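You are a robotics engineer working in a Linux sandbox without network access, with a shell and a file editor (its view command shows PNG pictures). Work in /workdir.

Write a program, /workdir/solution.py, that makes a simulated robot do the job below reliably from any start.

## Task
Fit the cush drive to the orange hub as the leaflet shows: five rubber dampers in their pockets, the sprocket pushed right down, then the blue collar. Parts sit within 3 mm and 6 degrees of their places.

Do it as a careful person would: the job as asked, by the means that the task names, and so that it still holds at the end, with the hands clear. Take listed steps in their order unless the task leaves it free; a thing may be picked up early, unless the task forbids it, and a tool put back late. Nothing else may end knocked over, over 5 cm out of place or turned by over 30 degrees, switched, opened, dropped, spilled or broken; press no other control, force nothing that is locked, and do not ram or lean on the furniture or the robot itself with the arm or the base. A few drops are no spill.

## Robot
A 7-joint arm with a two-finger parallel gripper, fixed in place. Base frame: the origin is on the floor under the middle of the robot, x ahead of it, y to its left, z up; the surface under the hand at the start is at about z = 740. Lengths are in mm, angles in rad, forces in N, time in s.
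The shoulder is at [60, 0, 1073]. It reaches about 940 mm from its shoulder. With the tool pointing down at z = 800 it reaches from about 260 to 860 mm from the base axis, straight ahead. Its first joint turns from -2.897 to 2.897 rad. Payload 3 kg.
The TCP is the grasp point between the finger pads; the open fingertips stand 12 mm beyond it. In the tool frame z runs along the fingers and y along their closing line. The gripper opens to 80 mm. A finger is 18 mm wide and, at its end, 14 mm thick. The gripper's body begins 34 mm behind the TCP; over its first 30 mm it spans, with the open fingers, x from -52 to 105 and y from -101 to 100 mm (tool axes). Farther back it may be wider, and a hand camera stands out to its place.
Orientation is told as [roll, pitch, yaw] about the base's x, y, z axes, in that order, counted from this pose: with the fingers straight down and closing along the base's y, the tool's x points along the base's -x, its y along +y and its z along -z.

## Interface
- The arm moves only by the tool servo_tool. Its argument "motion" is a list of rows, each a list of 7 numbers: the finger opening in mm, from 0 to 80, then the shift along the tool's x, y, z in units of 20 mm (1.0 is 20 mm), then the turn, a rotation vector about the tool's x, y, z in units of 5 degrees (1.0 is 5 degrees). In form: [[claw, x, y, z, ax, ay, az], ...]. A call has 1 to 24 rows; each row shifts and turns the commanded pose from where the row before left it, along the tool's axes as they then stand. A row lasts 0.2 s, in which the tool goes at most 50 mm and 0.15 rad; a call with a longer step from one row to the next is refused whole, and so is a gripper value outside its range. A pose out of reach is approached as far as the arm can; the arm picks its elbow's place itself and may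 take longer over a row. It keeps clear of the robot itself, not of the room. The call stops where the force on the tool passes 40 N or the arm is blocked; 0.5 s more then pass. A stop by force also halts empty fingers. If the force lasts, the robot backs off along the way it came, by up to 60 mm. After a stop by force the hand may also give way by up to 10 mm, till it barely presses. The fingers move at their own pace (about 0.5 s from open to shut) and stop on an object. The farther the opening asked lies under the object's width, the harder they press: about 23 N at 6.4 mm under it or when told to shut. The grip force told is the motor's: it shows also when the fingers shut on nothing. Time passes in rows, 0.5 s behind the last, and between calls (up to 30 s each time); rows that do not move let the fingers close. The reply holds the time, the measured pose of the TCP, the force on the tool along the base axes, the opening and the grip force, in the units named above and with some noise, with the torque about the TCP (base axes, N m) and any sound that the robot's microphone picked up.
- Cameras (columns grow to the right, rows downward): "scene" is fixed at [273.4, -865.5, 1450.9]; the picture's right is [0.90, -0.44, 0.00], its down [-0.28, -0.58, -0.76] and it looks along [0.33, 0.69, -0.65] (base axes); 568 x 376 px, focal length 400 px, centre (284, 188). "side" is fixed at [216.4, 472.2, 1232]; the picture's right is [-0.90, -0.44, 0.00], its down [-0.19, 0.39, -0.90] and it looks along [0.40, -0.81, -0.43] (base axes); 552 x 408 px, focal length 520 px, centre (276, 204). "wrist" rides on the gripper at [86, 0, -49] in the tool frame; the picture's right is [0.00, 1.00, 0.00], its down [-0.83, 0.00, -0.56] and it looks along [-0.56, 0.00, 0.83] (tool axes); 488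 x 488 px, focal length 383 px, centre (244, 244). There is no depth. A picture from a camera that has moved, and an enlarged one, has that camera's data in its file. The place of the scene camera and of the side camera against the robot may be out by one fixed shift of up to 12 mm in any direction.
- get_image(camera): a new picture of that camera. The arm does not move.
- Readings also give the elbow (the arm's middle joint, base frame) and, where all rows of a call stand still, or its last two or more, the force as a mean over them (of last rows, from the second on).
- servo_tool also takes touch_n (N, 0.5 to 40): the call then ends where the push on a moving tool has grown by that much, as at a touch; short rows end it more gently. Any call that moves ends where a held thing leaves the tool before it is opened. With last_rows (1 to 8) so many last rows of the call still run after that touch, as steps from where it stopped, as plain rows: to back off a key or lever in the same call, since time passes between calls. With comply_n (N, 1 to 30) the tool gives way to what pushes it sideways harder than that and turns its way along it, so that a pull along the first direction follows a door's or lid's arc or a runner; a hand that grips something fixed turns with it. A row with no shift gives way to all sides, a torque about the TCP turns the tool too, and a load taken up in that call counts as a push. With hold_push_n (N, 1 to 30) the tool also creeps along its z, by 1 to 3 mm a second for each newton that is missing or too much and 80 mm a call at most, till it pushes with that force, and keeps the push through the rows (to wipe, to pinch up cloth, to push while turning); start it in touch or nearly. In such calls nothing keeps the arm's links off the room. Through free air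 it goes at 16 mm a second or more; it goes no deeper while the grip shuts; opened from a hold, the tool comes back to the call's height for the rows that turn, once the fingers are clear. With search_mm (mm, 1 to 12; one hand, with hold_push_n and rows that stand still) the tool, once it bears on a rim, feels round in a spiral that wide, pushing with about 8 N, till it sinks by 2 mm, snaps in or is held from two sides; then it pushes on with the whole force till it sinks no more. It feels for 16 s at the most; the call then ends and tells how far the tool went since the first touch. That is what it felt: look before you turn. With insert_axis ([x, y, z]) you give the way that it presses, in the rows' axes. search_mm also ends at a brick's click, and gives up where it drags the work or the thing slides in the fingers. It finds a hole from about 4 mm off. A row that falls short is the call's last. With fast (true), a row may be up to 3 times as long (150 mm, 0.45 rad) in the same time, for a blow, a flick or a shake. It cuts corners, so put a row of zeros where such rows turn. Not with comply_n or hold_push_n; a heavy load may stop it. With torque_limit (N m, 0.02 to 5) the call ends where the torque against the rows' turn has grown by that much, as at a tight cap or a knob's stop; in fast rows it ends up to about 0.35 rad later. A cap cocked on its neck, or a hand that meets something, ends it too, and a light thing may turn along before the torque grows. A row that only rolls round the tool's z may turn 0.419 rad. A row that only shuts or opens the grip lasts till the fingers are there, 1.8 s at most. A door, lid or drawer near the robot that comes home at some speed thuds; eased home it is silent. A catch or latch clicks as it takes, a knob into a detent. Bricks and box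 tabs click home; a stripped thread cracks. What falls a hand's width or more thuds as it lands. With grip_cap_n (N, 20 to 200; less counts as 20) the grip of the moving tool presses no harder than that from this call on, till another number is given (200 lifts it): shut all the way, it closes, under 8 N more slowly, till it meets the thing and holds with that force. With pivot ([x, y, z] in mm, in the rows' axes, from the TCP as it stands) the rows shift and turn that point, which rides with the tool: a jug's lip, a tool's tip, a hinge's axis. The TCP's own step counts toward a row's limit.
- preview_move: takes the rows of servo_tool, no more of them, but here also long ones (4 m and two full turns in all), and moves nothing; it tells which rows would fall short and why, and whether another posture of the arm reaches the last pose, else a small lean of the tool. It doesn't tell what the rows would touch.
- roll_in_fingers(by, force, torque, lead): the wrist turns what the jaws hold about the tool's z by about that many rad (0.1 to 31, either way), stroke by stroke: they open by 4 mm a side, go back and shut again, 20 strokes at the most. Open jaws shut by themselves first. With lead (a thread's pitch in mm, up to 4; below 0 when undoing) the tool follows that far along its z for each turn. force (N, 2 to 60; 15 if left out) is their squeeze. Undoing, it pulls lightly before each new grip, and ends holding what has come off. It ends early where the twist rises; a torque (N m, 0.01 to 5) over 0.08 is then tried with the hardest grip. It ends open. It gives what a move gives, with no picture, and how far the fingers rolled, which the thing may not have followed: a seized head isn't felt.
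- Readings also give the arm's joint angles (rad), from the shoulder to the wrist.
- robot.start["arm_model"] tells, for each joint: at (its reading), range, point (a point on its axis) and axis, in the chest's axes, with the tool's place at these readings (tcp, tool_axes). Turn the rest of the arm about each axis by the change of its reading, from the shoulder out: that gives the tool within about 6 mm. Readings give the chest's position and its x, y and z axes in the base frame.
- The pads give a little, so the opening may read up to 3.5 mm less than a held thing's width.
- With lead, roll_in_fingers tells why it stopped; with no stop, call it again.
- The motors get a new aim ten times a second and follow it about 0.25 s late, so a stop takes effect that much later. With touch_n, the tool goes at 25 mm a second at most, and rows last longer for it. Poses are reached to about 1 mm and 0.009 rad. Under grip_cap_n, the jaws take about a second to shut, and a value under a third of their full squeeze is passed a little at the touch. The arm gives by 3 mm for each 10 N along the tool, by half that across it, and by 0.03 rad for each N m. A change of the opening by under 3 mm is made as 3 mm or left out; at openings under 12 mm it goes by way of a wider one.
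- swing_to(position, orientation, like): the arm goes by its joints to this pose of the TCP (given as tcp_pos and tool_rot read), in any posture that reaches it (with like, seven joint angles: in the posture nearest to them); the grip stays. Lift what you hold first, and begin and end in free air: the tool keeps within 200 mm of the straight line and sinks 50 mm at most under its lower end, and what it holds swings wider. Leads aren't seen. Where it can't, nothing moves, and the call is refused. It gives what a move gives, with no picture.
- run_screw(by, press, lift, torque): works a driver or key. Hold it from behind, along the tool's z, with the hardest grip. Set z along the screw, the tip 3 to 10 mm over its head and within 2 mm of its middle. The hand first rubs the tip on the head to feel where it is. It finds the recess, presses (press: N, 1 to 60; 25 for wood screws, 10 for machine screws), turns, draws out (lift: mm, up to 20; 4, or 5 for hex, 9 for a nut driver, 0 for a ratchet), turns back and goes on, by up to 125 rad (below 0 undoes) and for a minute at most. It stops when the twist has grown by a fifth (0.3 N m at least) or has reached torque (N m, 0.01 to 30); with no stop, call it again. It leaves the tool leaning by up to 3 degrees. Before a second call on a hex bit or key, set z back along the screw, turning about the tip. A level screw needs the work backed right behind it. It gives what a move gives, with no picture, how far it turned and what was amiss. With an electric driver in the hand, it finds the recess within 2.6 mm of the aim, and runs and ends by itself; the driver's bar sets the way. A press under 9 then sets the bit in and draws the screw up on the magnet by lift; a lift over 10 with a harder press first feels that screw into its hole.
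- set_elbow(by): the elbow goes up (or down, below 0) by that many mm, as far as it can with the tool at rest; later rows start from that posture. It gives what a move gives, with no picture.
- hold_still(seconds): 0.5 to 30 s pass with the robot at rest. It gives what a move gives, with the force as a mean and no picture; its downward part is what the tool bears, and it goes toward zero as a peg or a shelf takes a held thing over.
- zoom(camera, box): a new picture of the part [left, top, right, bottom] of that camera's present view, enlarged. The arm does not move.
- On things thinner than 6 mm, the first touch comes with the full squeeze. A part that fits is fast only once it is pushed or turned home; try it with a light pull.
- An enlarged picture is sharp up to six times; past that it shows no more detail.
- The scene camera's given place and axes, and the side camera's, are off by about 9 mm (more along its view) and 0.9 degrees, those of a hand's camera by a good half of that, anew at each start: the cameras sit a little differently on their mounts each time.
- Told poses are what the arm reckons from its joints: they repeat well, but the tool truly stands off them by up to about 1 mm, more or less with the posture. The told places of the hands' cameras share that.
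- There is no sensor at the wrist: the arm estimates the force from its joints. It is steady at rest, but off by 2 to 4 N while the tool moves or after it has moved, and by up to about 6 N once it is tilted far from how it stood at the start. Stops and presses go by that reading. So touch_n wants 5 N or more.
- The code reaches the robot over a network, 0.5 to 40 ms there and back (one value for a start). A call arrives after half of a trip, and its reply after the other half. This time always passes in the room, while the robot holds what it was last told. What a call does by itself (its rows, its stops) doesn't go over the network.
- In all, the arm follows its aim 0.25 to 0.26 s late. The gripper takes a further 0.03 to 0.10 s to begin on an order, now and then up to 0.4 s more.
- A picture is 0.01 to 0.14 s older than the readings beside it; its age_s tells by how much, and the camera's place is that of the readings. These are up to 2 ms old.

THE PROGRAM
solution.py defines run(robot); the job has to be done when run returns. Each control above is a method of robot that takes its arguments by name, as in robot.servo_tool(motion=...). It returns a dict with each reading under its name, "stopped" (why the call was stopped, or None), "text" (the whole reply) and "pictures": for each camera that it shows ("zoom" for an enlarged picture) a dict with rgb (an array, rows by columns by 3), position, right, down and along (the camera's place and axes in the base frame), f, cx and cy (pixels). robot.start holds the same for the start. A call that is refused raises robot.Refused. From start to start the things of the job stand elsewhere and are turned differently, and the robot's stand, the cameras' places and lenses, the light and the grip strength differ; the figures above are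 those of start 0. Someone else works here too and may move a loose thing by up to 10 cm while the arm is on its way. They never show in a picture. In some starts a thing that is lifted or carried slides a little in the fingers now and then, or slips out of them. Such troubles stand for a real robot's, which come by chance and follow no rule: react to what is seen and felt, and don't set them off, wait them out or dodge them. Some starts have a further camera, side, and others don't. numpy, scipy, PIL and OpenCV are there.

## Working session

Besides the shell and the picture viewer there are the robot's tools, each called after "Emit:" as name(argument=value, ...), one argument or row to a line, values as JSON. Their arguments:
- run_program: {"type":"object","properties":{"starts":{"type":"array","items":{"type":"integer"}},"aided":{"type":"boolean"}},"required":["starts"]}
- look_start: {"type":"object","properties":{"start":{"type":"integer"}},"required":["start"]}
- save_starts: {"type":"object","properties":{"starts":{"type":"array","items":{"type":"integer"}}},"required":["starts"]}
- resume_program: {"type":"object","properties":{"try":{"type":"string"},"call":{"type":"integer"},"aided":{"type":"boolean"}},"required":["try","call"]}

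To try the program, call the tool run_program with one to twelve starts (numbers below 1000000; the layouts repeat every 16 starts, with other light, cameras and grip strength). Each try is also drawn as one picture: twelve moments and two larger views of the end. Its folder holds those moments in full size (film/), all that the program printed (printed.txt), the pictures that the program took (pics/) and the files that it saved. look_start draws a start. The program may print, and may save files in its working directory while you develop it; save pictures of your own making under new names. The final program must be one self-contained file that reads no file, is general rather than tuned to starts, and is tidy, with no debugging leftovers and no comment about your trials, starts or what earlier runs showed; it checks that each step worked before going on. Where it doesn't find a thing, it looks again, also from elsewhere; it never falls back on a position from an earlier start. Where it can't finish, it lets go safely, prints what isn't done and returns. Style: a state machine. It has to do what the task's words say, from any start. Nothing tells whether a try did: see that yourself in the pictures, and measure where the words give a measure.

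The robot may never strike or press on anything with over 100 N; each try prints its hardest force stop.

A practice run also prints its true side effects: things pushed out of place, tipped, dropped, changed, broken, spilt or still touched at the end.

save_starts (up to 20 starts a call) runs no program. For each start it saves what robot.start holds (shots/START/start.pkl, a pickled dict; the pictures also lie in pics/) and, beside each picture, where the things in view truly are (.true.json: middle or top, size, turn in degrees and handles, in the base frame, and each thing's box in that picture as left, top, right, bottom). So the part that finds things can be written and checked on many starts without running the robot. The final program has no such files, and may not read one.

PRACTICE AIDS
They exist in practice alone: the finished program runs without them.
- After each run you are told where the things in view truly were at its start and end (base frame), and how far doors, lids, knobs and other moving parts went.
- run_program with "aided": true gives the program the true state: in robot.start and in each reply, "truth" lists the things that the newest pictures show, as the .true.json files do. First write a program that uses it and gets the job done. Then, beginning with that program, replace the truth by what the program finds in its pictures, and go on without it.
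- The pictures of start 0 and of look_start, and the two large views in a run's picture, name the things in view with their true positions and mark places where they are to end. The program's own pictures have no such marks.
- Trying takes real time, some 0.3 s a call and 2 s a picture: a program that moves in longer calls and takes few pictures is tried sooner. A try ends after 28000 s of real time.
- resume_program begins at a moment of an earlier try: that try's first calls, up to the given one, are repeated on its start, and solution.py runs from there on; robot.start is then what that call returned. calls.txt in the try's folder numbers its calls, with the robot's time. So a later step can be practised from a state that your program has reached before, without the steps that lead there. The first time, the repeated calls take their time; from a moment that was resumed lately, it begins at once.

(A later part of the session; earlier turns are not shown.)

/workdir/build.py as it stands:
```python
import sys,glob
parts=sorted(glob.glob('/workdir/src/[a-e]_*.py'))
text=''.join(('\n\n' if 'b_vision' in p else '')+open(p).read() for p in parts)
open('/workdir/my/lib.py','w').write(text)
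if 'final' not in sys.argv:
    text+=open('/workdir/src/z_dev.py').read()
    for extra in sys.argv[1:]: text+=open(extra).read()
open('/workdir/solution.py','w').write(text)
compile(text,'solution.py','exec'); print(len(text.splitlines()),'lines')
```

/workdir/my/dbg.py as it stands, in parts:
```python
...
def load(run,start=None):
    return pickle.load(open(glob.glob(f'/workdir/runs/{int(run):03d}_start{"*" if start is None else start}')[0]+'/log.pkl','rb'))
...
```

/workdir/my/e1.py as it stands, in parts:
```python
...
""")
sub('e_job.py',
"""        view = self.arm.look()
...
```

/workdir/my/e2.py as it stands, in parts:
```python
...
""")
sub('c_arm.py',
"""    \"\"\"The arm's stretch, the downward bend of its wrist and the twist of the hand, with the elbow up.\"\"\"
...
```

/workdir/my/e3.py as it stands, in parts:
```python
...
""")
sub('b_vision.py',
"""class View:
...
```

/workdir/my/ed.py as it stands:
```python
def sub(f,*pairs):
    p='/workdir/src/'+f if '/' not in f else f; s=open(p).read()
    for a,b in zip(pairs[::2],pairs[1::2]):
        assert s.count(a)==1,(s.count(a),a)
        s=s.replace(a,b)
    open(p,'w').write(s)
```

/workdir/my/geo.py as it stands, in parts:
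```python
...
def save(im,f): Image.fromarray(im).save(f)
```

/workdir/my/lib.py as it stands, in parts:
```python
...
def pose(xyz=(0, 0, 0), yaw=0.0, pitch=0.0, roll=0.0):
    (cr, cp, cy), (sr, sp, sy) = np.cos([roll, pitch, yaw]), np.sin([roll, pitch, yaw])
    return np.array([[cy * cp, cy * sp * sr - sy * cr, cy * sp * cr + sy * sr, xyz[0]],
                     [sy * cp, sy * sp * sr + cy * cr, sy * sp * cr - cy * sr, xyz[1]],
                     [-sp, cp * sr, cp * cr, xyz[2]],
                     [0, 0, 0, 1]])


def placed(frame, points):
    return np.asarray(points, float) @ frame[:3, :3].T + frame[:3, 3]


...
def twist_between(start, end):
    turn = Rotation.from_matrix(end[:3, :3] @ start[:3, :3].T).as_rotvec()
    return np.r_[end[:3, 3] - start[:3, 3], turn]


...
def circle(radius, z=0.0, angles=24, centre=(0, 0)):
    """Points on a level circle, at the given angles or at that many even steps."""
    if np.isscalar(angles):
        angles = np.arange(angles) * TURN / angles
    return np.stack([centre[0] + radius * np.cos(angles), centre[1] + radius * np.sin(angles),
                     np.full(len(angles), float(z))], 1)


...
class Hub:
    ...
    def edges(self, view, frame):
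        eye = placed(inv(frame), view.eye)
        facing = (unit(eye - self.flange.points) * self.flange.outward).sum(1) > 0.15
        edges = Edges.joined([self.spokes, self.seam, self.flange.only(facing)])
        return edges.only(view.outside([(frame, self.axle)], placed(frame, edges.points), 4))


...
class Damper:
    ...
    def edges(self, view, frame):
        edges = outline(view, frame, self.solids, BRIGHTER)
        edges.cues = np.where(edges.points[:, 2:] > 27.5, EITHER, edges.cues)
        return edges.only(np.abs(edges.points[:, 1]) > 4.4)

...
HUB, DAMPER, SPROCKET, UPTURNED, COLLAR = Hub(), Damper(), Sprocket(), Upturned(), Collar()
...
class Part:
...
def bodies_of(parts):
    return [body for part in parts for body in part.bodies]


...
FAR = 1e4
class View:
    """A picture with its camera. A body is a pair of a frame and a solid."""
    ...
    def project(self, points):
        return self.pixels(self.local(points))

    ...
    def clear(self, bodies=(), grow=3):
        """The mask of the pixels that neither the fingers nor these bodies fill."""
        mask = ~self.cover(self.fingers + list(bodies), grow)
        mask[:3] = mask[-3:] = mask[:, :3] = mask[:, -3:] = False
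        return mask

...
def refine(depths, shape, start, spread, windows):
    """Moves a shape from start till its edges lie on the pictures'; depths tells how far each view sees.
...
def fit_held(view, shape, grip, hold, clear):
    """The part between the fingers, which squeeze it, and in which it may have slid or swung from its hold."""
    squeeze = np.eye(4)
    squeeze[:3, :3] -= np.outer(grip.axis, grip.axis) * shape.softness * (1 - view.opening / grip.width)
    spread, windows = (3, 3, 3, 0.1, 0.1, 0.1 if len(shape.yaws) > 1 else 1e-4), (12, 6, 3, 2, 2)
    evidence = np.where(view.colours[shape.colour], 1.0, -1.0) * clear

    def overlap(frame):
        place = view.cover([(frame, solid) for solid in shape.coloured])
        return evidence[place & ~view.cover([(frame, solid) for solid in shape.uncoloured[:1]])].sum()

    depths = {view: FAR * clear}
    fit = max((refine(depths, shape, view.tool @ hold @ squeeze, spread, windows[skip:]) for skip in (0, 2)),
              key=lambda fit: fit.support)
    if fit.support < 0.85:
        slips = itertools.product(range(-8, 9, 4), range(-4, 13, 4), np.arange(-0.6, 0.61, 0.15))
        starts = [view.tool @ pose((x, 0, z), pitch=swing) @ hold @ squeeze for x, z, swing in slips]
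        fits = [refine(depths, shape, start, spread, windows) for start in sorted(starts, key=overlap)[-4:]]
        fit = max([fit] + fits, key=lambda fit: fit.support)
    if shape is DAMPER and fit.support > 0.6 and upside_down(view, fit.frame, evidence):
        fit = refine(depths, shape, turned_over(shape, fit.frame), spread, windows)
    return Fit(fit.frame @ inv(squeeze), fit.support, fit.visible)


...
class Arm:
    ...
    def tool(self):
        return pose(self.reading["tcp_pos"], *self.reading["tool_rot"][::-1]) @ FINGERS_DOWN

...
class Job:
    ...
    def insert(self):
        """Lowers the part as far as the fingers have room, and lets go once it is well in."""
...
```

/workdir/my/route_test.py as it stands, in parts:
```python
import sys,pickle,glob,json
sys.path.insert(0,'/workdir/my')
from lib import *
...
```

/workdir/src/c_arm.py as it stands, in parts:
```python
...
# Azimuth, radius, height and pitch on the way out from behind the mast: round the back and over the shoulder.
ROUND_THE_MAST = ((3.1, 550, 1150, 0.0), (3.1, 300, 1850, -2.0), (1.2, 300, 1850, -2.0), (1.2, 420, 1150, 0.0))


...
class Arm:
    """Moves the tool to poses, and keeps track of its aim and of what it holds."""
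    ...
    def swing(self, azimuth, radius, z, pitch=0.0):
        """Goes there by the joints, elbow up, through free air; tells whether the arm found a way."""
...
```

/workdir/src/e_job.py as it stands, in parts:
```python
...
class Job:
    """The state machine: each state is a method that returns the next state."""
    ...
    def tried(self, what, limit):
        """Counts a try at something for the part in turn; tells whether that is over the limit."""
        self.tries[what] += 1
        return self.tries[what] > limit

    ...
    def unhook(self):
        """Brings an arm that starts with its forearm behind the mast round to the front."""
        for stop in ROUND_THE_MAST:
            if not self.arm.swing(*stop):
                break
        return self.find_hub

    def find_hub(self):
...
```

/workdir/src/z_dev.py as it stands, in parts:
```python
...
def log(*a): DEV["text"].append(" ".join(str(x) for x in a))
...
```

Emit:
run_program(
  starts=[321,312,313,315,320,122],
  aided=true,
)

```text
start 321: the program ran to its end; ended at 396 s after 291 calls; force stops 0; side effects: none; picture: runs/047_start321/film.png
truly, at the start (base frame, mm): rubber damper middle [465.0, 305.0, 754.0], turned -150.0 degrees; rubber damper middle [658.0, 268.0, 754.0], turned 1.0 degrees; rubber damper middle [556.0, 402.0, 754.0], turned 123.0 degrees; rubber damper middle [797.0, 445.0, 754.0], turned 39.0 degrees; rubber damper middle [761.0, 226.0, 754.0], turned 59.0 degrees; sprocket flange middle [448.0, 59.0, 768.0], turned 137.0 degrees; axle collar middle [657.0, -238.0, 749.0], turned -155.0 degrees
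truly, at the end (base frame, mm): rubber damper middle [628.0, 123.0, 818.0], turned -36.0 degrees; rubber damper middle [628.0, 176.0, 818.0], turned 35.0 degrees; rubber damper middle [576.0, 194.0, 818.0], turned 108.0 degrees; rubber damper middle [544.0, 150.0, 818.0], turned -180.0 degrees; rubber damper middle [576.0, 106.0, 818.0], turned -108.0 degrees; sprocket flange middle [590.0, 149.0, 837.0], turned 126.0 degrees; axle collar middle [590.0, 150.0, 874.0], turned -125.0 degrees; leaflet middle [922.0, 95.0, 873.0], turned -91.0 degrees
The damper has shifted in the fingers.
The damper slipped out of the fingers.
The damper slipped out of the fingers.
The damper slipped out of the fingers.
The cush drive is fitted.
held#98 d sup1.00 d3mm 6deg; after_drop@set_aside#140 damper z823 hub210; after_drop@set_aside#186 damper z805 hub319; after_drop@set_aside#202 damper z799 hub279
{'search': 3, 'set_aside': 4, 'unwind': 1} real 277

start 312: the program ran to its end; ended at 419 s after 295 calls; force stops 0; side effects: none; picture: runs/047_start312/film.png
truly, at the start (base frame, mm): rubber damper middle [560.0, 341.0, 754.0], turned -131.0 degrees; rubber damper middle [572.0, 445.0, 754.0], turned -167.0 degrees; rubber damper middle [384.0, 449.0, 754.0], turned -140.0 degrees; rubber damper middle [492.0, 674.0, 754.0], turned 47.0 degrees; rubber damper middle [593.0, 602.0, 754.0], turned -147.0 degrees; sprocket flange middle [622.0, 191.0, 768.0], turned 152.0 degrees; axle collar middle [784.0, 82.0, 749.0], turned 22.0 degrees
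truly, at the end (base frame, mm): rubber damper middle [710.0, 389.0, 818.0], turned 9.0 degrees; rubber damper middle [672.0, 428.0, 818.0], turned 82.0 degrees; rubber damper middle [632.0, 350.0, 818.0], turned -135.0 degrees; rubber damper middle [686.0, 341.0, 818.0], turned -62.0 degrees; rubber damper middle [624.0, 403.0, 818.0], turned 152.0 degrees; sprocket flange middle [664.0, 382.0, 837.0], turned 171.0 degrees; axle collar middle [664.0, 382.0, 874.0], turned 37.0 degrees; leaflet middle [805.0, 647.0, 873.0], turned -36.0 degrees
The damper has shifted in the fingers.
The cush drive is fitted.
held#153 d sup1.00 d3mm 8deg; held#157 d sup0.91 d2mm 4deg; fallen#194 d 5v [560.1 341.1 753.2] y-131.3 t1.0 | true [560.0, 341.0, 754.0] y-131.0 t0
{'examine': 1, 'set_aside': 3, 'unwind': 1} real 308

start 313: the program ran to its end; ended at 496 s after 369 calls; force stops 0; side effects: none; picture: runs/047_start313/film.png
truly, at the start (base frame, mm): rubber damper middle [439.0, 295.0, 754.0], turned -101.0 degrees; rubber damper middle [649.0, 438.0, 754.0], turned -114.0 degrees; rubber damper middle [341.0, 393.0, 754.0], turned 80.0 degrees; rubber damper middle [457.0, 561.0, 754.0], turned 42.0 degrees; rubber damper middle [512.0, 458.0, 754.0], turned -168.0 degrees; sprocket flange middle [743.0, 159.0, 768.0], turned 99.0 degrees; axle collar middle [556.0, 175.0, 749.0], turned -4.0 degrees
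truly, at the end (base frame, mm): rubber damper middle [601.0, 356.0, 818.0], turned 81.0 degrees; rubber damper middle [553.0, 332.0, 818.0], turned 153.0 degrees; rubber damper middle [615.0, 270.0, 818.0], turned -63.0 degrees; rubber damper middle [640.0, 318.0, 818.0], turned 9.0 degrees; rubber damper middle [561.0, 279.0, 818.0], turned -136.0 degrees; sprocket flange middle [594.0, 311.0, 837.0], turned 99.0 degrees; axle collar middle [594.0, 311.0, 874.0], turned 11.0 degrees; leaflet middle [886.0, 482.0, 873.0], turned -38.0 degrees
The damper slipped out of the fingers.
The sprocket slipped out of the fingers.
The cush drive is fitted.
after_drop@carry#198 damper z837 hub173; fallen#220 d 5v [475.5 422.4 758. ] y-91.1 t89.4 | true [476.0, 423.0, 759.0] y-42.0 t90; fallen#253 d 5v [398.2 470.8 758.4] y-158.8 t90.2 | true [399.0, 471.0, 759.0] y-44.0 t90; after_drop@grasp#307 sprocket z835 hub212
{'search': 2, 'examine': 2, 'set_aside': 5, 'unwind': 1} real 348

start 315: the program ran to its end; ended at 484 s after 357 calls; force stops 0; side effects: none; picture: runs/047_start315/film.png
truly, at the start (base frame, mm): rubber damper middle [547.0, 254.0, 754.0], turned -53.0 degrees; rubber damper middle [574.0, 461.0, 754.0], turned -153.0 degrees; rubber damper middle [447.0, 464.0, 754.0], turned -13.0 degrees; rubber damper middle [442.0, 623.0, 754.0], turned 32.0 degrees; rubber damper middle [654.0, 491.0, 754.0], turned -135.0 degrees; sprocket flange middle [785.0, 255.0, 768.0], turned -166.0 degrees; axle collar middle [927.0, 32.0, 749.0], turned 115.0 degrees
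truly, at the end (base frame, mm): rubber damper middle [588.0, 368.0, 818.0], turned 153.0 degrees; rubber damper middle [597.0, 314.0, 818.0], turned -135.0 degrees; rubber damper middle [650.0, 306.0, 818.0], turned -63.0 degrees; rubber damper middle [674.0, 354.0, 818.0], turned 9.0 degrees; rubber damper middle [637.0, 392.0, 818.0], turned 81.0 degrees; sprocket flange middle [630.0, 347.0, 837.0], turned -45.0 degrees; axle collar middle [629.0, 347.0, 874.0], turned 100.0 degrees; leaflet middle [921.0, 500.0, 873.0], turned -61.0 degrees
The damper slipped out of the fingers.
The damper has shifted in the fingers.
The cush drive is fitted.
calibration error 0.44 z822.6; missed#40 damper; held#107 d sup0.86 d1mm 4deg; after_drop@carry#126 damper z844 hub176; fallen#147 d 5v [444.9 471.8 757.7] y-126.2 t89.5 | true [446.0, 473.0, 759.0] y-126.0 t90; held#162 d sup1.00 d2mm 5deg; held#293 s sup0.23 d5mm 9deg; carry->aside#293 sprocket; held#297 s sup0.20 d3mm 4deg
{'search': 2, 'examine': 1, 'set_aside': 5, 'unwind': 1} real 348

start 320: the program ran to its end; ended at 334 s after 250 calls; force stops 0; side effects: none; picture: runs/047_start320/film.png
truly, at the start (base frame, mm): rubber damper middle [515.0, -94.0, 754.0], turned -168.0 degrees; rubber damper middle [616.0, -54.0, 754.0], turned 144.0 degrees; rubber damper middle [562.0, 58.0, 754.0], turned 48.0 degrees; rubber damper middle [664.0, 41.0, 754.0], turned 25.0 degrees; rubber damper middle [733.0, -80.0, 754.0], turned 129.0 degrees; sprocket flange middle [567.0, -418.0, 768.0], turned -165.0 degrees; axle collar middle [577.0, -563.0, 749.0], turned -63.0 degrees
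truly, at the end (base frame, mm): rubber damper middle [627.0, -223.0, 818.0], turned 36.0 degrees; rubber damper middle [544.0, -250.0, 818.0], turned 180.0 degrees; rubber damper middle [576.0, -294.0, 818.0], turned -108.0 degrees; rubber damper middle [627.0, -277.0, 818.0], turned -36.0 degrees; rubber damper middle [576.0, -206.0, 818.0], turned 109.0 degrees; sprocket flange middle [590.0, -250.0, 837.0], turned -162.0 degrees; axle collar middle [590.0, -250.0, 874.0], turned -34.0 degrees; leaflet middle [938.0, -316.0, 873.0], turned -92.0 degrees
The damper has shifted in the fingers.
The cush drive is fitted.
noinsert#45 damper; held#48 d sup0.88 d2mm 5deg
{'set_aside': 1, 'unwind': 1} real 235

start 122: the program ran to its end; ended at 11 s after 8 calls; force stops 0; side effects: none; picture: runs/047_start122/film.png
truly, at the start (base frame, mm): rubber damper middle [127.0, 464.0, 754.0], turned 44.0 degrees; rubber damper middle [211.0, 706.0, 754.0], turned 158.0 degrees; rubber damper middle [109.0, 372.0, 754.0], turned 45.0 degrees; rubber damper middle [-11.0, 520.0, 754.0], turned 88.0 degrees; rubber damper middle [33.0, 680.0, 754.0], turned -91.0 degrees; sprocket flange middle [324.0, 394.0, 768.0], turned 17.0 degrees; axle collar middle [633.0, 652.0, 749.0], turned -98.0 degrees
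truly, at the end (base frame, mm): rubber damper middle [127.0, 464.0, 754.0], turned 44.0 degrees; rubber damper middle [211.0, 706.0, 754.0], turned 158.0 degrees; rubber damper middle [109.0, 372.0, 754.0], turned 45.0 degrees; rubber damper middle [-11.0, 520.0, 754.0], turned 88.0 degrees; rubber damper middle [33.0, 680.0, 754.0], turned -91.0 degrees; sprocket flange middle [324.0, 394.0, 768.0], turned 17.0 degrees; axle collar middle [633.0, 652.0, 749.0], turned -98.0 degrees
Not fitted: 5 x damper, 1 x sprocket, 1 x collar
give_up@find_hub#5 damper z1850 hub-1
{'unwind': 1, 'unhook': 1} real 7
```

```bash
cd /workdir; cat runs/047_start122/calls.txt runs/047_start122/log.txt; head -6 runs/043_start122/calls.txt; head -4 runs/043_start122/log.txt; grep -n -A14 "carry\] #29\|carry\] #28" runs/047_start315/log.txt | cut -c1-220 | head -50
```

```text
1 3.5 s swing_to
2 5.6 s swing_to
3 8.2 s swing_to
4 8.2 s get_image
5 8.3 s get_image
6 10.8 s servo_tool
[unwind] #0 t0 j3=0.80 j5=0.53 j6=1.52 j7=1.55 o80.0
[unhook] #0 t0 j3=0.80 j5=0.53 j6=1.52 j7=1.55 o80.0
[find_hub] #3 t8 j3=-0.16 j5=-0.50 j6=0.27 j7=0.32 o80.0
[give_up] #5 t8 j3=-0.16 j5=-0.50 j6=0.27 j7=0.32 o80.0
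!! give_up@find_hub#5 damper z1850 hub-1
1 3.6 s swing_to
2 6.3 s swing_to
3 9.1 s swing_to
4 12.3 s swing_to
5 12.3 s get_image
6 12.4 s get_image
[unwind] #0 t0 j3=0.80 j5=0.53 j6=1.52 j7=1.55 o80.0
[unhook] #0 t0 j3=0.80 j5=0.53 j6=1.52 j7=1.55 o80.0
[find_hub] #4 t12 j3=0.02 j5=0.01 j6=1.26 j7=-0.01 o80.0
[survey] #9 t15 j3=0.07 j5=0.03 j6=1.19 j7=-0.02 o80.0
171:[carry] #290 t383 j3=0.31 j5=-0.30 j6=0.87 j7=-3.22 o49.7
172-   held sup0.23 vis0.46 [628.  345.8 931.9] y44.6 t8.8 | true [629.0, 346.0, 927.0] y170.0 t0 d [-4.8 -0.  -2.   0.2 -8.8  0.9]
173-!! held#293 s sup0.23 d5mm 9deg
174-!! carry->aside#293 sprocket
175-[set_aside] #293 t387 j3=0.32 j5=-0.23 j6=0.84 j7=-2.60 o49.6
176-   held sup0.20 vis0.48 [398.2 471.3 795.1] y-176.5 t4.2 | true [399.0, 472.0, 793.0] y-51.0 t0 d [-2.5 -0.4  1.7  0.9 -4.1  0.7]
177-!! held#297 s sup0.20 d3mm 4deg
178-      #298 t400 9rows {'touch_n': 6} -> [399.0, 471.5, 799.4] F[0.3, -0.7, -3.7] o49.6 g42 touch 
179-   plan sprocket [398.3 471.7 766.6] y-175.9 t0.0 sup0.00 grip 3 direct r580 yaw-1.51 lean5 roll-0 eff0.0 cpu0.4
180-[approach] #300 t402 j3=-0.10 j5=0.23 j6=0.63 j7=1.31 o61.6
181-   plan sprocket [398.8 471.1 766.7] y39.5 t0.2 | true [399.0, 472.0, 768.0] y-51.0 t0 sup0.96 grip 1 direct r580 yaw-1.51 lean-5 roll-0 eff0.0 cpu0.6
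182-[grasp] #303 t405 j3=-0.22 j5=0.01 j6=0.63 j7=1.53 o61.6
183-      #306 t410 9rows {'touch_n': 8} -> [399.2, 471.5, 793.6] F[-1.3, -1.6, 2.7] o61.6 g0  
184-   held sup0.92 vis0.46 [398.1 471.3 806.2] y39.4 t0.3 | true [399.0, 472.0, 808.0] y-51.0 t0 d [ 0.5  0.1  0.2  0.1 -0.1  0.1]
185-[carry] #310 t413 j3=-0.10 j5=0.23 j6=0.60 j7=1.33 o49.7
```

```bash
cd /workdir; sed -n 164,171p runs/047_start315/log.txt | cut -c1-220; cd my; cat > p.py <<'EOF'
from ed import sub
sub('c_arm.py','''ROUND_THE_MAST = ((3.1, 550, 1150, 0.0), (3.1, 300, 1850, -2.0), (1.2, 300, 1850, -2.0), (1.2, 420, 1150, 0.0))
''','''ROUND_THE_MAST = ((3.1, 550, 1150, 0.0), (3.1, 530, 1550, -1.0), (3.1, 300, 1850, -2.0),
                  (1.2, 300, 1850, -2.0), (1.2, 530, 1550, -1.0), (1.2, 420, 1150, 0.0))
''')
sub('e_job.py','''        for stop in ROUND_THE_MAST:
            if not self.arm.swing(*stop):
                break
        return self.find_hub
''','''        reached = [self.arm.swing(*stop) for stop in ROUND_THE_MAST]
        if reached[-1]:
            return self.find_hub
        return self.give_up if self.tried("unhook", 2) else self.unhook
''')
EOF
python3 p.py; cat > probe.py <<'EOF'

_sw = Arm.swing
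def _swing(self, *a):
    ok = _sw(self, *a); print(np.round(a, 1), ok, np.round(self.reading["joint angles"], 2).tolist()); return ok
Arm.swing = _swing
Job.find_hub = lambda self: None
EOF
cd ..; python3 build.py my/probe.py
```

```text
   share 0.80
   plan sprocket [783.7 254.8 766. ] y68.0 t0.1 sup0.95 grip 3 direct r767 yaw3.36 lean-5 roll-0 eff0.0 cpu1.0
[approach] #279 t369 j3=0.88 j5=-0.78 j6=1.36 j7=-3.56 o80.0
   plan sprocket [783.6 254.6 766.2] y68.0 t0.2 | true [785.0, 255.0, 768.0] y-166.0 t0 sup0.98 grip 3 direct r767 yaw3.36 lean-5 roll0 eff0.0 cpu0.4
[grasp] #283 t375 j3=0.31 j5=-0.28 j6=0.91 j7=-3.23 o62.0
      #286 t379 9rows {'touch_n': 8} -> [783.7, 254.1, 793.3] F[-0.5, -2.3, 1.1] o62.0 g0  
   held sup0.92 vis0.45 [784.5 254.5 806.7] y68.0 t0.3 | true [785.0, 255.0, 809.0] y-166.0 t0 d [ 0.2  0.  -0.   0.  -0.1  0. ]
[carry] #290 t383 j3=0.31 j5=-0.30 j6=0.87 j7=-3.22 o49.7
2043 lines
```

Emit:
run_program(
  starts=[122],
  aided=true,
)

```text
start 122: the program ran to its end; ended at 12 s after 7 calls; force stops 0; side effects: none; picture: runs/048_start122/film.png
truly, at the start (base frame, mm): rubber damper middle [127.0, 464.0, 754.0], turned 44.0 degrees; rubber damper middle [211.0, 706.0, 754.0], turned 158.0 degrees; rubber damper middle [109.0, 372.0, 754.0], turned 45.0 degrees; rubber damper middle [-11.0, 520.0, 754.0], turned 88.0 degrees; rubber damper middle [33.0, 680.0, 754.0], turned -91.0 degrees; sprocket flange middle [324.0, 394.0, 768.0], turned 17.0 degrees; axle collar middle [633.0, 652.0, 749.0], turned -98.0 degrees
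truly, at the end (base frame, mm): rubber damper middle [127.0, 464.0, 754.0], turned 44.0 degrees; rubber damper middle [211.0, 706.0, 754.0], turned 158.0 degrees; rubber damper middle [109.0, 372.0, 754.0], turned 45.0 degrees; rubber damper middle [-11.0, 520.0, 754.0], turned 88.0 degrees; rubber damper middle [33.0, 680.0, 754.0], turned -91.0 degrees; sprocket flange middle [324.0, 394.0, 768.0], turned 17.0 degrees; axle collar middle [633.0, 652.0, 749.0], turned -98.0 degrees
[   1.5  420.  1123. ] False [0.95, -0.78, 0.8, 2.24, 0.53, 1.52, 1.55]
[   3.1  550.  1150.     0. ] True [2.5, -0.04, 0.58, 1.91, 0.02, 1.27, -0.02]
[   3.1  530.  1550.    -1. ] True [2.5, -0.41, 0.42, 1.62, 0.34, 0.91, -0.19]
[   3.1  300.  1850.    -2. ] True [2.61, -0.6, 0.23, 1.44, 0.73, 0.32, -0.46]
[   1.2  300.  1850.    -2. ] True [1.52, -0.59, -0.16, 1.46, -0.49, 0.27, 0.32]
[   1.2  530.  1550.    -1. ] True [1.2, -0.37, -0.0, 1.65, -0.0, 0.86, 0.0]
[   1.2  420.  1150.     0. ] True [1.13, -0.44, 0.06, 2.31, 0.02, 1.27, -0.02]

{'unwind': 1, 'unhook': 1} real 5
```

```bash
cd /workdir; cat > my/h315.py <<'EOF'
import sys,pickle
sys.path.insert(0,'/workdir/my')
from lib import *
from PIL import Image
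np.set_printoptions(precision=1,suppress=True,linewidth=200)
L=pickle.load(open('/workdir/runs/047_start315/log.pkl','rb'))
ims=[]
for e in L:
    if e['n'] in (290,293,297):
        v=View(e['picture'],e['tool'],e['opening']); v.camera=v.tool@e['mount']
        grip=SPROCKET.grips[e['grip'][1]]
        fr=v.tool@e['hold']
        for dz in (0,2,4,6,8):
            f=refine({v:FAR*v.clear()},SPROCKET,v.tool@pose((0,0,dz))@e['hold'],(3,3,3,.1,.1,.1),(3,2,2))
            print(e['n'],dz,round(f.support,2),twist_between(fr,f.frame)*[1,1,1,57,57,57])
        im=e['picture']['rgb'].copy()
        for p in v.project(placed(fr,SPROCKET.edges(v,fr).points)): cv2.circle(im,tuple(np.round(p).astype(int)),1,(255,0,255),-1)
        ims.append(im)
Image.fromarray(np.hstack(ims)).save('/workdir/my/h315.png')
EOF
python3 my/h315.py
```

```text
290 0 0.92 [ 0.2  0.1  0.1 -0.   0.1 -0. ]
290 2 0.12 [ 0.7 -0.1 -2.5 -0.1 -1.2 -0.1]
290 4 0.17 [ 0.6  0.4 -5.1  0.5 -0.4 -0.1]
290 6 0.13 [ 1.6  0.2 -6.1  0.6 -1.9  0.4]
290 8 0.04 [ 0.7  0.9 -7.7 -0.   0.1 -0.2]
293 0 0.08 [-0.4  0.2  0.8  0.3  0.8 -0.5]
293 2 0.19 [-1.9  0.8 -1.6  0.7  3.7 -0.9]
293 4 0.95 [-0.1 -0.1 -5.7 -0.1  0.1 -0.6]
293 6 0.96 [-0.1 -0.1 -5.7 -0.1  0.1 -0.6]
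293 8 0.13 [ 0.2  1.2 -7.9  1.9  0.4 -0.1]
297 0 0.1 [ 0.5  0.2  0.9 -0.3 -0.5  0. ]
297 2 0.13 [ 0.8 -1.1 -0.9 -1.5 -2.5 -0.6]
297 4 0.93 [ 0.1 -0.  -5.7 -0.  -0.1 -0.6]
297 6 0.94 [ 0.1 -0.  -5.7 -0.  -0.1 -0.6]
297 8 0.16 [ 0.4 -0.1 -7.7 -0.7 -0.7  0.3]
```

View /workdir/my/h315.png

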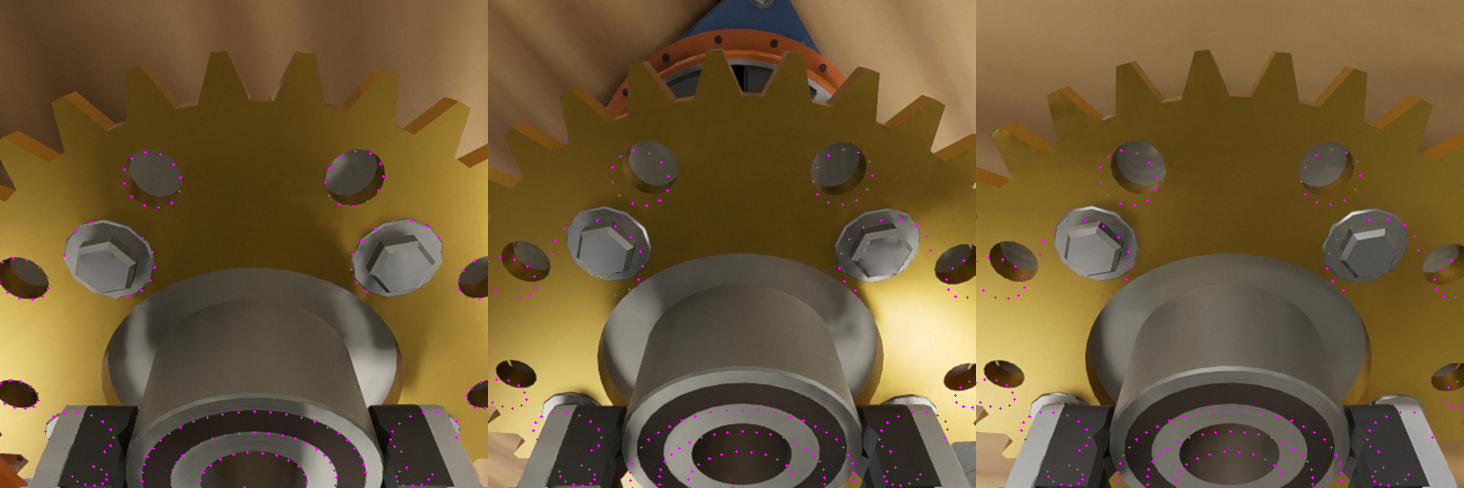

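```bash
cd /workdir/my; cat > p.py <<'EOF'
from ed import sub
sub('b_vision.py','''        fits = [refine(depths, shape, start, spread, windows) for start in sorted(starts, key=overlap)[-4:]]
''','''        fits = [refine(depths, shape, start, spread, windows) for start in sorted(starts, key=overlap)[-4:]]
        fits += [refine(depths, shape, view.tool @ pose((0, 0, slide)) @ hold @ squeeze, spread, windows[1:])
                 for slide in range(2, 13, 2)]
''')
EOF
python3 p.py; cd ..; cp my/lib.py my/lib_old.py; python3 build.py; cat > my/held_all.py <<'EOF'
import sys,pickle,glob
sys.path.insert(0,'/workdir/my')
import numpy as np, lib, lib_old
from multiprocessing import Pool
np.set_printoptions(precision=1,suppress=True,linewidth=200)
def one(f):
    out=[];n=0
    for e in pickle.load(open(f,'rb')):
        if e['camera']!='wrist' or e['hold'] is None or not e.get('grip'): continue
        res=[]
        for m in (lib_old,lib):
            S={s.name:s for s in (m.DAMPER,m.SPROCKET,m.COLLAR)}; sh=S[e['grip'][0]]
            v=m.View(e['picture'],e['tool'],e['opening']); v.camera=v.tool@e['mount']
            parts=[m.Part(S[x[0]],x[1]) for x in e['fitted']+e['loose'] if x[0]==sh.name]
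            res.append(m.fit_held(v,sh,sh.grips[e['grip'][1]],e['hold'],v.clear(m.bodies_of(parts))))
            if res[0].support>0.9: break
        n+=1
        if len(res)>1 and abs(res[0].support-res[1].support)>0.02:
            out.append('%s #%d %s %.2f->%.2f %s'%(f.split('/')[-2],e['n'],sh.name,res[0].support,res[1].support,lib.twist_between(res[0].frame,res[1].frame)*[1,1,1,57,57,57]))
    return n,out
if __name__=='__main__':
    fs=glob.glob('/workdir/runs/047*/log.pkl')+glob.glob('/workdir/runs/031*/log.pkl')+glob.glob('/workdir/runs/02[34]*/log.pkl')
    with Pool(4) as p: r=p.map(one,fs)
    print(sum(n for n,o in r)); print('\n'.join(x for n,o in r for x in o))
EOF
timeout 560 python3 my/held_all.py
```

```text
2039 lines
736
047_start315 #293 sprocket 0.23->0.95 [ 4.8  0.6 -7.2  1.  -8.6  0.2]
047_start315 #297 sprocket 0.20->0.93 [-1.6  1.6 -3.7  2.9  2.8  0. ]
031_start123 #299 sprocket 0.17->0.95 [-6.6  0.1  4.3 -0.3  9.2 -1.7]
023_start101 #59 damper 0.70->0.85 [ 0.4  0.1 -0.3  0.3 -2.5  0.2]
```

```bash
cd /workdir; python3 build.py final; awk 'length>120' solution.py | wc -l; cp solution.py my/final_v3.py; md5sum solution.py
```

```text
1939 lines
0
25923003b3bce2a14e519177067d1913  solution.py
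```

Emit:
run_program(
  starts=[324,325,326,327,328,329,330,331,332,333,334,335],
)

```text
start 324: the program ran to its end; ended at 301 s after 236 calls; force stops 0; side effects: none; picture: runs/049_start324/film.png
truly, at the start (base frame, mm): rubber damper middle [461.0, -99.0, 754.0], turned 88.0 degrees; rubber damper middle [692.0, -189.0, 754.0], turned 179.0 degrees; rubber damper middle [441.0, 34.0, 754.0], turned -45.0 degrees; rubber damper middle [541.0, 16.0, 754.0], turned 1.0 degrees; rubber damper middle [639.0, 36.0, 754.0], turned 103.0 degrees; sprocket flange middle [592.0, -389.0, 768.0], turned 113.0 degrees; axle collar middle [545.0, -550.0, 749.0], turned 95.0 degrees
truly, at the end (base frame, mm): rubber damper middle [544.0, -201.0, 818.0], turned 180.0 degrees; rubber damper middle [627.0, -174.0, 818.0], turned 36.0 degrees; rubber damper middle [576.0, -244.0, 818.0], turned -108.0 degrees; rubber damper middle [627.0, -227.0, 818.0], turned -36.0 degrees; rubber damper middle [575.0, -156.0, 818.0], turned 108.0 degrees; sprocket flange middle [590.0, -201.0, 837.0], turned 126.0 degrees; axle collar middle [590.0, -200.0, 874.0], turned 126.0 degrees; leaflet middle [901.0, -176.0, 873.0], turned -94.0 degrees
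The cush drive is fitted.

start 325: the program ran to its end; ended at 347 s after 264 calls; force stops 0; side effects: none; picture: runs/049_start325/film.png
truly, at the start (base frame, mm): rubber damper middle [399.0, 239.0, 754.0], turned -148.0 degrees; rubber damper middle [408.0, 461.0, 754.0], turned -123.0 degrees; rubber damper middle [324.0, 434.0, 754.0], turned 48.0 degrees; rubber damper middle [279.0, 571.0, 754.0], turned -97.0 degrees; rubber damper middle [573.0, 532.0, 754.0], turned 68.0 degrees; sprocket flange middle [684.0, 307.0, 768.0], turned 59.0 degrees; axle collar middle [583.0, 137.0, 749.0], turned 123.0 degrees
truly, at the end (base frame, mm): rubber damper middle [531.0, 428.0, 818.0], turned 81.0 degrees; rubber damper middle [490.0, 349.0, 818.0], turned -135.0 degrees; rubber damper middle [482.0, 403.0, 818.0], turned 153.0 degrees; rubber damper middle [544.0, 341.0, 818.0], turned -63.0 degrees; rubber damper middle [568.0, 389.0, 818.0], turned 9.0 degrees; sprocket flange middle [523.0, 382.0, 837.0], turned 27.0 degrees; axle collar middle [523.0, 382.0, 874.0], turned 138.0 degrees; leaflet middle [757.0, 637.0, 873.0], turned -37.0 degrees
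The cush drive is fitted.

start 326: the program ran to its end; ended at 294 s after 224 calls; force stops 0; side effects: none; picture: runs/049_start326/film.png
truly, at the start (base frame, mm): rubber damper middle [446.0, -28.0, 754.0], turned 13.0 degrees; rubber damper middle [593.0, 53.0, 754.0], turned 104.0 degrees; rubber damper middle [413.0, 75.0, 754.0], turned 47.0 degrees; rubber damper middle [561.0, 223.0, 754.0], turned -174.0 degrees; rubber damper middle [732.0, 63.0, 754.0], turned 162.0 degrees; sprocket flange middle [682.0, -289.0, 768.0], turned 39.0 degrees; axle collar middle [528.0, -358.0, 749.0], turned -94.0 degrees
truly, at the end (base frame, mm): rubber damper middle [627.0, -73.0, 818.0], turned 36.0 degrees; rubber damper middle [576.0, -144.0, 818.0], turned -108.0 degrees; rubber damper middle [627.0, -127.0, 818.0], turned -36.0 degrees; rubber damper middle [544.0, -100.0, 818.0], turned -180.0 degrees; rubber damper middle [576.0, -57.0, 818.0], turned 108.0 degrees; sprocket flange middle [590.0, -100.0, 837.0], turned 54.0 degrees; axle collar middle [590.0, -100.0, 874.0], turned -63.0 degrees; leaflet middle [932.0, -75.0, 873.0], turned -93.0 degrees
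The cush drive is fitted.

start 327: the program ran to its end; ended at 393 s after 286 calls; force stops 0; side effects: none; picture: runs/049_start327/film.png
truly, at the start (base frame, mm): rubber damper middle [511.0, -42.0, 754.0], turned -93.0 degrees; rubber damper middle [624.0, -41.0, 754.0], turned 67.0 degrees; rubber damper middle [462.0, 65.0, 754.0], turned 60.0 degrees; rubber damper middle [554.0, 67.0, 754.0], turned 25.0 degrees; rubber damper middle [685.0, 90.0, 754.0], turned 169.0 degrees; sprocket flange middle [645.0, -362.0, 768.0], turned -15.0 degrees; axle collar middle [468.0, -455.0, 749.0], turned -142.0 degrees
truly, at the end (base frame, mm): rubber damper middle [627.0, -123.0, 818.0], turned 36.0 degrees; rubber damper middle [544.0, -150.0, 818.0], turned 180.0 degrees; rubber damper middle [576.0, -194.0, 818.0], turned -108.0 degrees; rubber damper middle [627.0, -177.0, 818.0], turned -36.0 degrees; rubber damper middle [576.0, -106.0, 818.0], turned 108.0 degrees; sprocket flange middle [590.0, -150.0, 837.0], turned -18.0 degrees; axle collar middle [590.0, -150.0, 874.0], turned -112.0 degrees; leaflet middle [911.0, -31.0, 873.0], turned -98.0 degrees
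The damper has shifted in the fingers.
The damper has shifted in the fingers.
The damper has shifted in the fingers.
The cush drive is fitted.

start 328: the program ran to its end; ended at 431 s after 311 calls; force stops 0; side effects: none; picture: runs/049_start328/film.png
truly, at the start (base frame, mm): rubber damper middle [560.0, 341.0, 754.0], turned -131.0 degrees; rubber damper middle [572.0, 445.0, 754.0], turned -167.0 degrees; rubber damper middle [384.0, 449.0, 754.0], turned -140.0 degrees; rubber damper middle [492.0, 674.0, 754.0], turned 47.0 degrees; rubber damper middle [593.0, 602.0, 754.0], turned -147.0 degrees; sprocket flange middle [622.0, 191.0, 768.0], turned 152.0 degrees; axle collar middle [784.0, 82.0, 749.0], turned 22.0 degrees
truly, at the end (base frame, mm): rubber damper middle [672.0, 427.0, 818.0], turned 81.0 degrees; rubber damper middle [632.0, 349.0, 818.0], turned -135.0 degrees; rubber damper middle [685.0, 340.0, 818.0], turned -63.0 degrees; rubber damper middle [623.0, 403.0, 818.0], turned 154.0 degrees; sprocket flange middle [665.0, 382.0, 837.0], turned 171.0 degrees; axle collar middle [665.0, 382.0, 874.0], turned 37.0 degrees; leaflet middle [805.0, 647.0, 873.0], turned -36.0 degrees
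The damper slipped out of the fingers.
The sprocket slipped out of the fingers.
The cush drive is fitted.

start 329: the program ran to its end; ended at 365 s after 270 calls; force stops 0; side effects: none; picture: runs/049_start329/film.png
truly, at the start (base frame, mm): rubber damper middle [439.0, 295.0, 754.0], turned -101.0 degrees; rubber damper middle [649.0, 438.0, 754.0], turned -114.0 degrees; rubber damper middle [341.0, 393.0, 754.0], turned 80.0 degrees; rubber damper middle [457.0, 561.0, 754.0], turned 42.0 degrees; rubber damper middle [512.0, 458.0, 754.0], turned -168.0 degrees; sprocket flange middle [743.0, 159.0, 768.0], turned 99.0 degrees; axle collar middle [556.0, 175.0, 749.0], turned -4.0 degrees
truly, at the end (base frame, mm): rubber damper middle [601.0, 356.0, 818.0], turned 81.0 degrees; rubber damper middle [553.0, 332.0, 818.0], turned 153.0 degrees; rubber damper middle [615.0, 270.0, 818.0], turned -63.0 degrees; rubber damper middle [639.0, 318.0, 818.0], turned 9.0 degrees; rubber damper middle [561.0, 278.0, 818.0], turned -135.0 degrees; sprocket flange middle [594.0, 311.0, 837.0], turned 99.0 degrees; axle collar middle [594.0, 311.0, 874.0], turned 10.0 degrees; leaflet middle [886.0, 482.0, 873.0], turned -38.0 degrees
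The cush drive is fitted.

start 330: the program ran to its end; ended at 333 s after 254 calls; force stops 0; side effects: none; picture: runs/049_start330/film.png
truly, at the start (base frame, mm): rubber damper middle [127.0, 464.0, 754.0], turned 44.0 degrees; rubber damper middle [211.0, 706.0, 754.0], turned 158.0 degrees; rubber damper middle [109.0, 372.0, 754.0], turned 45.0 degrees; rubber damper middle [-11.0, 520.0, 754.0], turned 88.0 degrees; rubber damper middle [33.0, 680.0, 754.0], turned -91.0 degrees; sprocket flange middle [324.0, 394.0, 768.0], turned 17.0 degrees; axle collar middle [633.0, 652.0, 749.0], turned -98.0 degrees
truly, at the end (base frame, mm): rubber damper middle [250.0, 544.0, 818.0], turned -90.0 degrees; rubber damper middle [224.0, 627.0, 818.0], turned 126.0 degrees; rubber damper middle [294.0, 576.0, 818.0], turned -18.0 degrees; rubber damper middle [277.0, 627.0, 818.0], turned 54.0 degrees; rubber damper middle [206.0, 576.0, 818.0], turned -162.0 degrees; sprocket flange middle [250.0, 590.0, 837.0], turned 0.0 degrees; axle collar middle [250.0, 590.0, 874.0], turned -140.0 degrees; leaflet middle [212.0, 888.0, 873.0], turned 6.0 degrees
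The cush drive is fitted.

start 331: the program ran to its end; ended at 379 s after 287 calls; force stops 0; side effects: none; picture: runs/049_start331/film.png
truly, at the start (base frame, mm): rubber damper middle [547.0, 253.0, 754.0], turned -53.0 degrees; rubber damper middle [574.0, 461.0, 754.0], turned -153.0 degrees; rubber damper middle [447.0, 464.0, 754.0], turned -13.0 degrees; rubber damper middle [442.0, 623.0, 754.0], turned 32.0 degrees; rubber damper middle [654.0, 491.0, 754.0], turned -135.0 degrees; sprocket flange middle [785.0, 254.0, 768.0], turned -166.0 degrees; axle collar middle [927.0, 32.0, 749.0], turned 115.0 degrees
truly, at the end (base frame, mm): rubber damper middle [636.0, 392.0, 818.0], turned 80.0 degrees; rubber damper middle [588.0, 367.0, 818.0], turned 152.0 degrees; rubber damper middle [650.0, 305.0, 818.0], turned -63.0 degrees; rubber damper middle [675.0, 353.0, 818.0], turned 9.0 degrees; rubber damper middle [597.0, 314.0, 818.0], turned -135.0 degrees; sprocket flange middle [629.0, 347.0, 837.0], turned 171.0 degrees; axle collar middle [629.0, 347.0, 874.0], turned 102.0 degrees; leaflet middle [922.0, 500.0, 873.0], turned -61.0 degrees
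The damper slipped out of the fingers.
The damper slipped out of the fingers.
The damper has shifted in the fingers.
The sprocket has shifted in the fingers.
The collar has shifted in the fingers.
The cush drive is fitted.

start 332: the program ran to its end; ended at 417 s after 310 calls; force stops 0; side effects: none; picture: runs/049_start332/film.png
truly, at the start (base frame, mm): rubber damper middle [516.0, 133.0, 754.0], turned -74.0 degrees; rubber damper middle [763.0, 124.0, 754.0], turned -98.0 degrees; rubber damper middle [524.0, 275.0, 754.0], turned 100.0 degrees; rubber damper middle [603.0, 236.0, 754.0], turned -6.0 degrees; rubber damper middle [764.0, 341.0, 754.0], turned -28.0 degrees; sprocket flange middle [652.0, -71.0, 768.0], turned -77.0 degrees; axle collar middle [749.0, -265.0, 749.0], turned 25.0 degrees
truly, at the end (base frame, mm): rubber damper middle [594.0, 100.0, 818.0], turned -180.0 degrees; rubber damper middle [677.0, 73.0, 818.0], turned -36.0 degrees; rubber damper middle [626.0, 144.0, 818.0], turned 108.0 degrees; rubber damper middle [677.0, 126.0, 818.0], turned 36.0 degrees; rubber damper middle [626.0, 56.0, 818.0], turned -108.0 degrees; sprocket flange middle [640.0, 100.0, 837.0], turned -90.0 degrees; axle collar middle [640.0, 100.0, 874.0], turned 52.0 degrees; leaflet middle [994.0, 152.0, 873.0], turned -75.0 degrees
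The damper slipped out of the fingers.
The damper has shifted in the fingers.
The sprocket slipped out of the fingers.
The collar has shifted in the fingers.
The cush drive is fitted.

start 333: the program ran to its end; ended at 318 s after 238 calls; force stops 0; side effects: none; picture: runs/049_start333/film.png
truly, at the start (base frame, mm): rubber damper middle [425.0, 351.0, 754.0], turned -137.0 degrees; rubber damper middle [541.0, 337.0, 754.0], turned 160.0 degrees; rubber damper middle [345.0, 418.0, 754.0], turned 1.0 degrees; rubber damper middle [478.0, 555.0, 754.0], turned -6.0 degrees; rubber damper middle [624.0, 528.0, 754.0], turned -134.0 degrees; sprocket flange middle [778.0, 201.0, 768.0], turned 130.0 degrees; axle collar middle [670.0, 61.0, 749.0], turned -130.0 degrees
truly, at the end (base frame, mm): rubber damper middle [597.0, 244.0, 818.0], turned -135.0 degrees; rubber damper middle [636.0, 321.0, 818.0], turned 81.0 degrees; rubber damper middle [674.0, 283.0, 818.0], turned 9.0 degrees; rubber damper middle [650.0, 235.0, 818.0], turned -63.0 degrees; rubber damper middle [588.0, 297.0, 818.0], turned 153.0 degrees; sprocket flange middle [629.0, 276.0, 837.0], turned 171.0 degrees; axle collar middle [629.0, 276.0, 874.0], turned -116.0 degrees; leaflet middle [814.0, 585.0, 873.0], turned -33.0 degrees
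The damper slipped out of the fingers.
The cush drive is fitted.

start 334: the program ran to its end; ended at 349 s after 260 calls; force stops 0; side effects: none; picture: runs/049_start334/film.png
truly, at the start (base frame, mm): rubber damper middle [441.0, 357.0, 754.0], turned -126.0 degrees; rubber damper middle [503.0, 527.0, 754.0], turned 17.0 degrees; rubber damper middle [363.0, 531.0, 754.0], turned -130.0 degrees; rubber damper middle [422.0, 645.0, 754.0], turned 49.0 degrees; rubber damper middle [537.0, 708.0, 754.0], turned -52.0 degrees; sprocket flange middle [756.0, 362.0, 768.0], turned 23.0 degrees; axle collar middle [706.0, 140.0, 749.0], turned -155.0 degrees
truly, at the end (base frame, mm): rubber damper middle [615.0, 412.0, 818.0], turned -63.0 degrees; rubber damper middle [601.0, 498.0, 818.0], turned 81.0 degrees; rubber damper middle [561.0, 420.0, 818.0], turned -135.0 degrees; rubber damper middle [639.0, 460.0, 818.0], turned 10.0 degrees; rubber damper middle [553.0, 474.0, 818.0], turned 153.0 degrees; sprocket flange middle [594.0, 452.0, 837.0], turned 27.0 degrees; axle collar middle [594.0, 453.0, 874.0], turned -141.0 degrees; leaflet middle [844.0, 588.0, 873.0], turned -43.0 degrees
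The cush drive is fitted.

start 335: the program ran to its end; ended at 307 s after 237 calls; force stops 0; side effects: none; picture: runs/049_start335/film.png
truly, at the start (base frame, mm): rubber damper middle [457.0, 246.0, 754.0], turned 148.0 degrees; rubber damper middle [397.0, 333.0, 754.0], turned -121.0 degrees; rubber damper middle [335.0, 407.0, 754.0], turned 11.0 degrees; rubber damper middle [405.0, 481.0, 754.0], turned -123.0 degrees; rubber damper middle [544.0, 498.0, 754.0], turned -77.0 degrees; sprocket flange middle [578.0, 119.0, 768.0], turned -9.0 degrees; axle collar middle [716.0, -9.0, 749.0], turned 50.0 degrees
truly, at the end (base frame, mm): rubber damper middle [615.0, 270.0, 818.0], turned -63.0 degrees; rubber damper middle [561.0, 279.0, 818.0], turned -136.0 degrees; rubber damper middle [639.0, 319.0, 818.0], turned 9.0 degrees; rubber damper middle [553.0, 332.0, 818.0], turned 153.0 degrees; rubber damper middle [601.0, 356.0, 818.0], turned 81.0 degrees; sprocket flange middle [594.0, 311.0, 837.0], turned -45.0 degrees; axle collar middle [594.0, 312.0, 874.0], turned 96.0 degrees; leaflet middle [872.0, 538.0, 873.0], turned -25.0 degrees
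The cush drive is fitted.
```

```bash
cd /workdir/runs/049_start328; python3 - <<'EOF'
from PIL import Image
import glob
fs=sorted(glob.glob('pics/*_wrist.png'),key=lambda f:int(f.split('/')[1].split('_')[0]))[-13:]
fs=fs[:8]
W=Image.new('RGB',(4*300,2*300))
for k,f in enumerate(fs): W.paste(Image.open(f).resize((300,300)),(k%4*300,k//4*300))
print(fs); W.save('/workdir/my/m328.png')
EOF
```

```text
['pics/258_wrist.png', 'pics/273_wrist.png', 'pics/278_wrist.png', 'pics/285_wrist.png', 'pics/292_wrist.png', 'pics/295_wrist.png', 'pics/302_wrist.png', 'pics/305_wrist.png']
```

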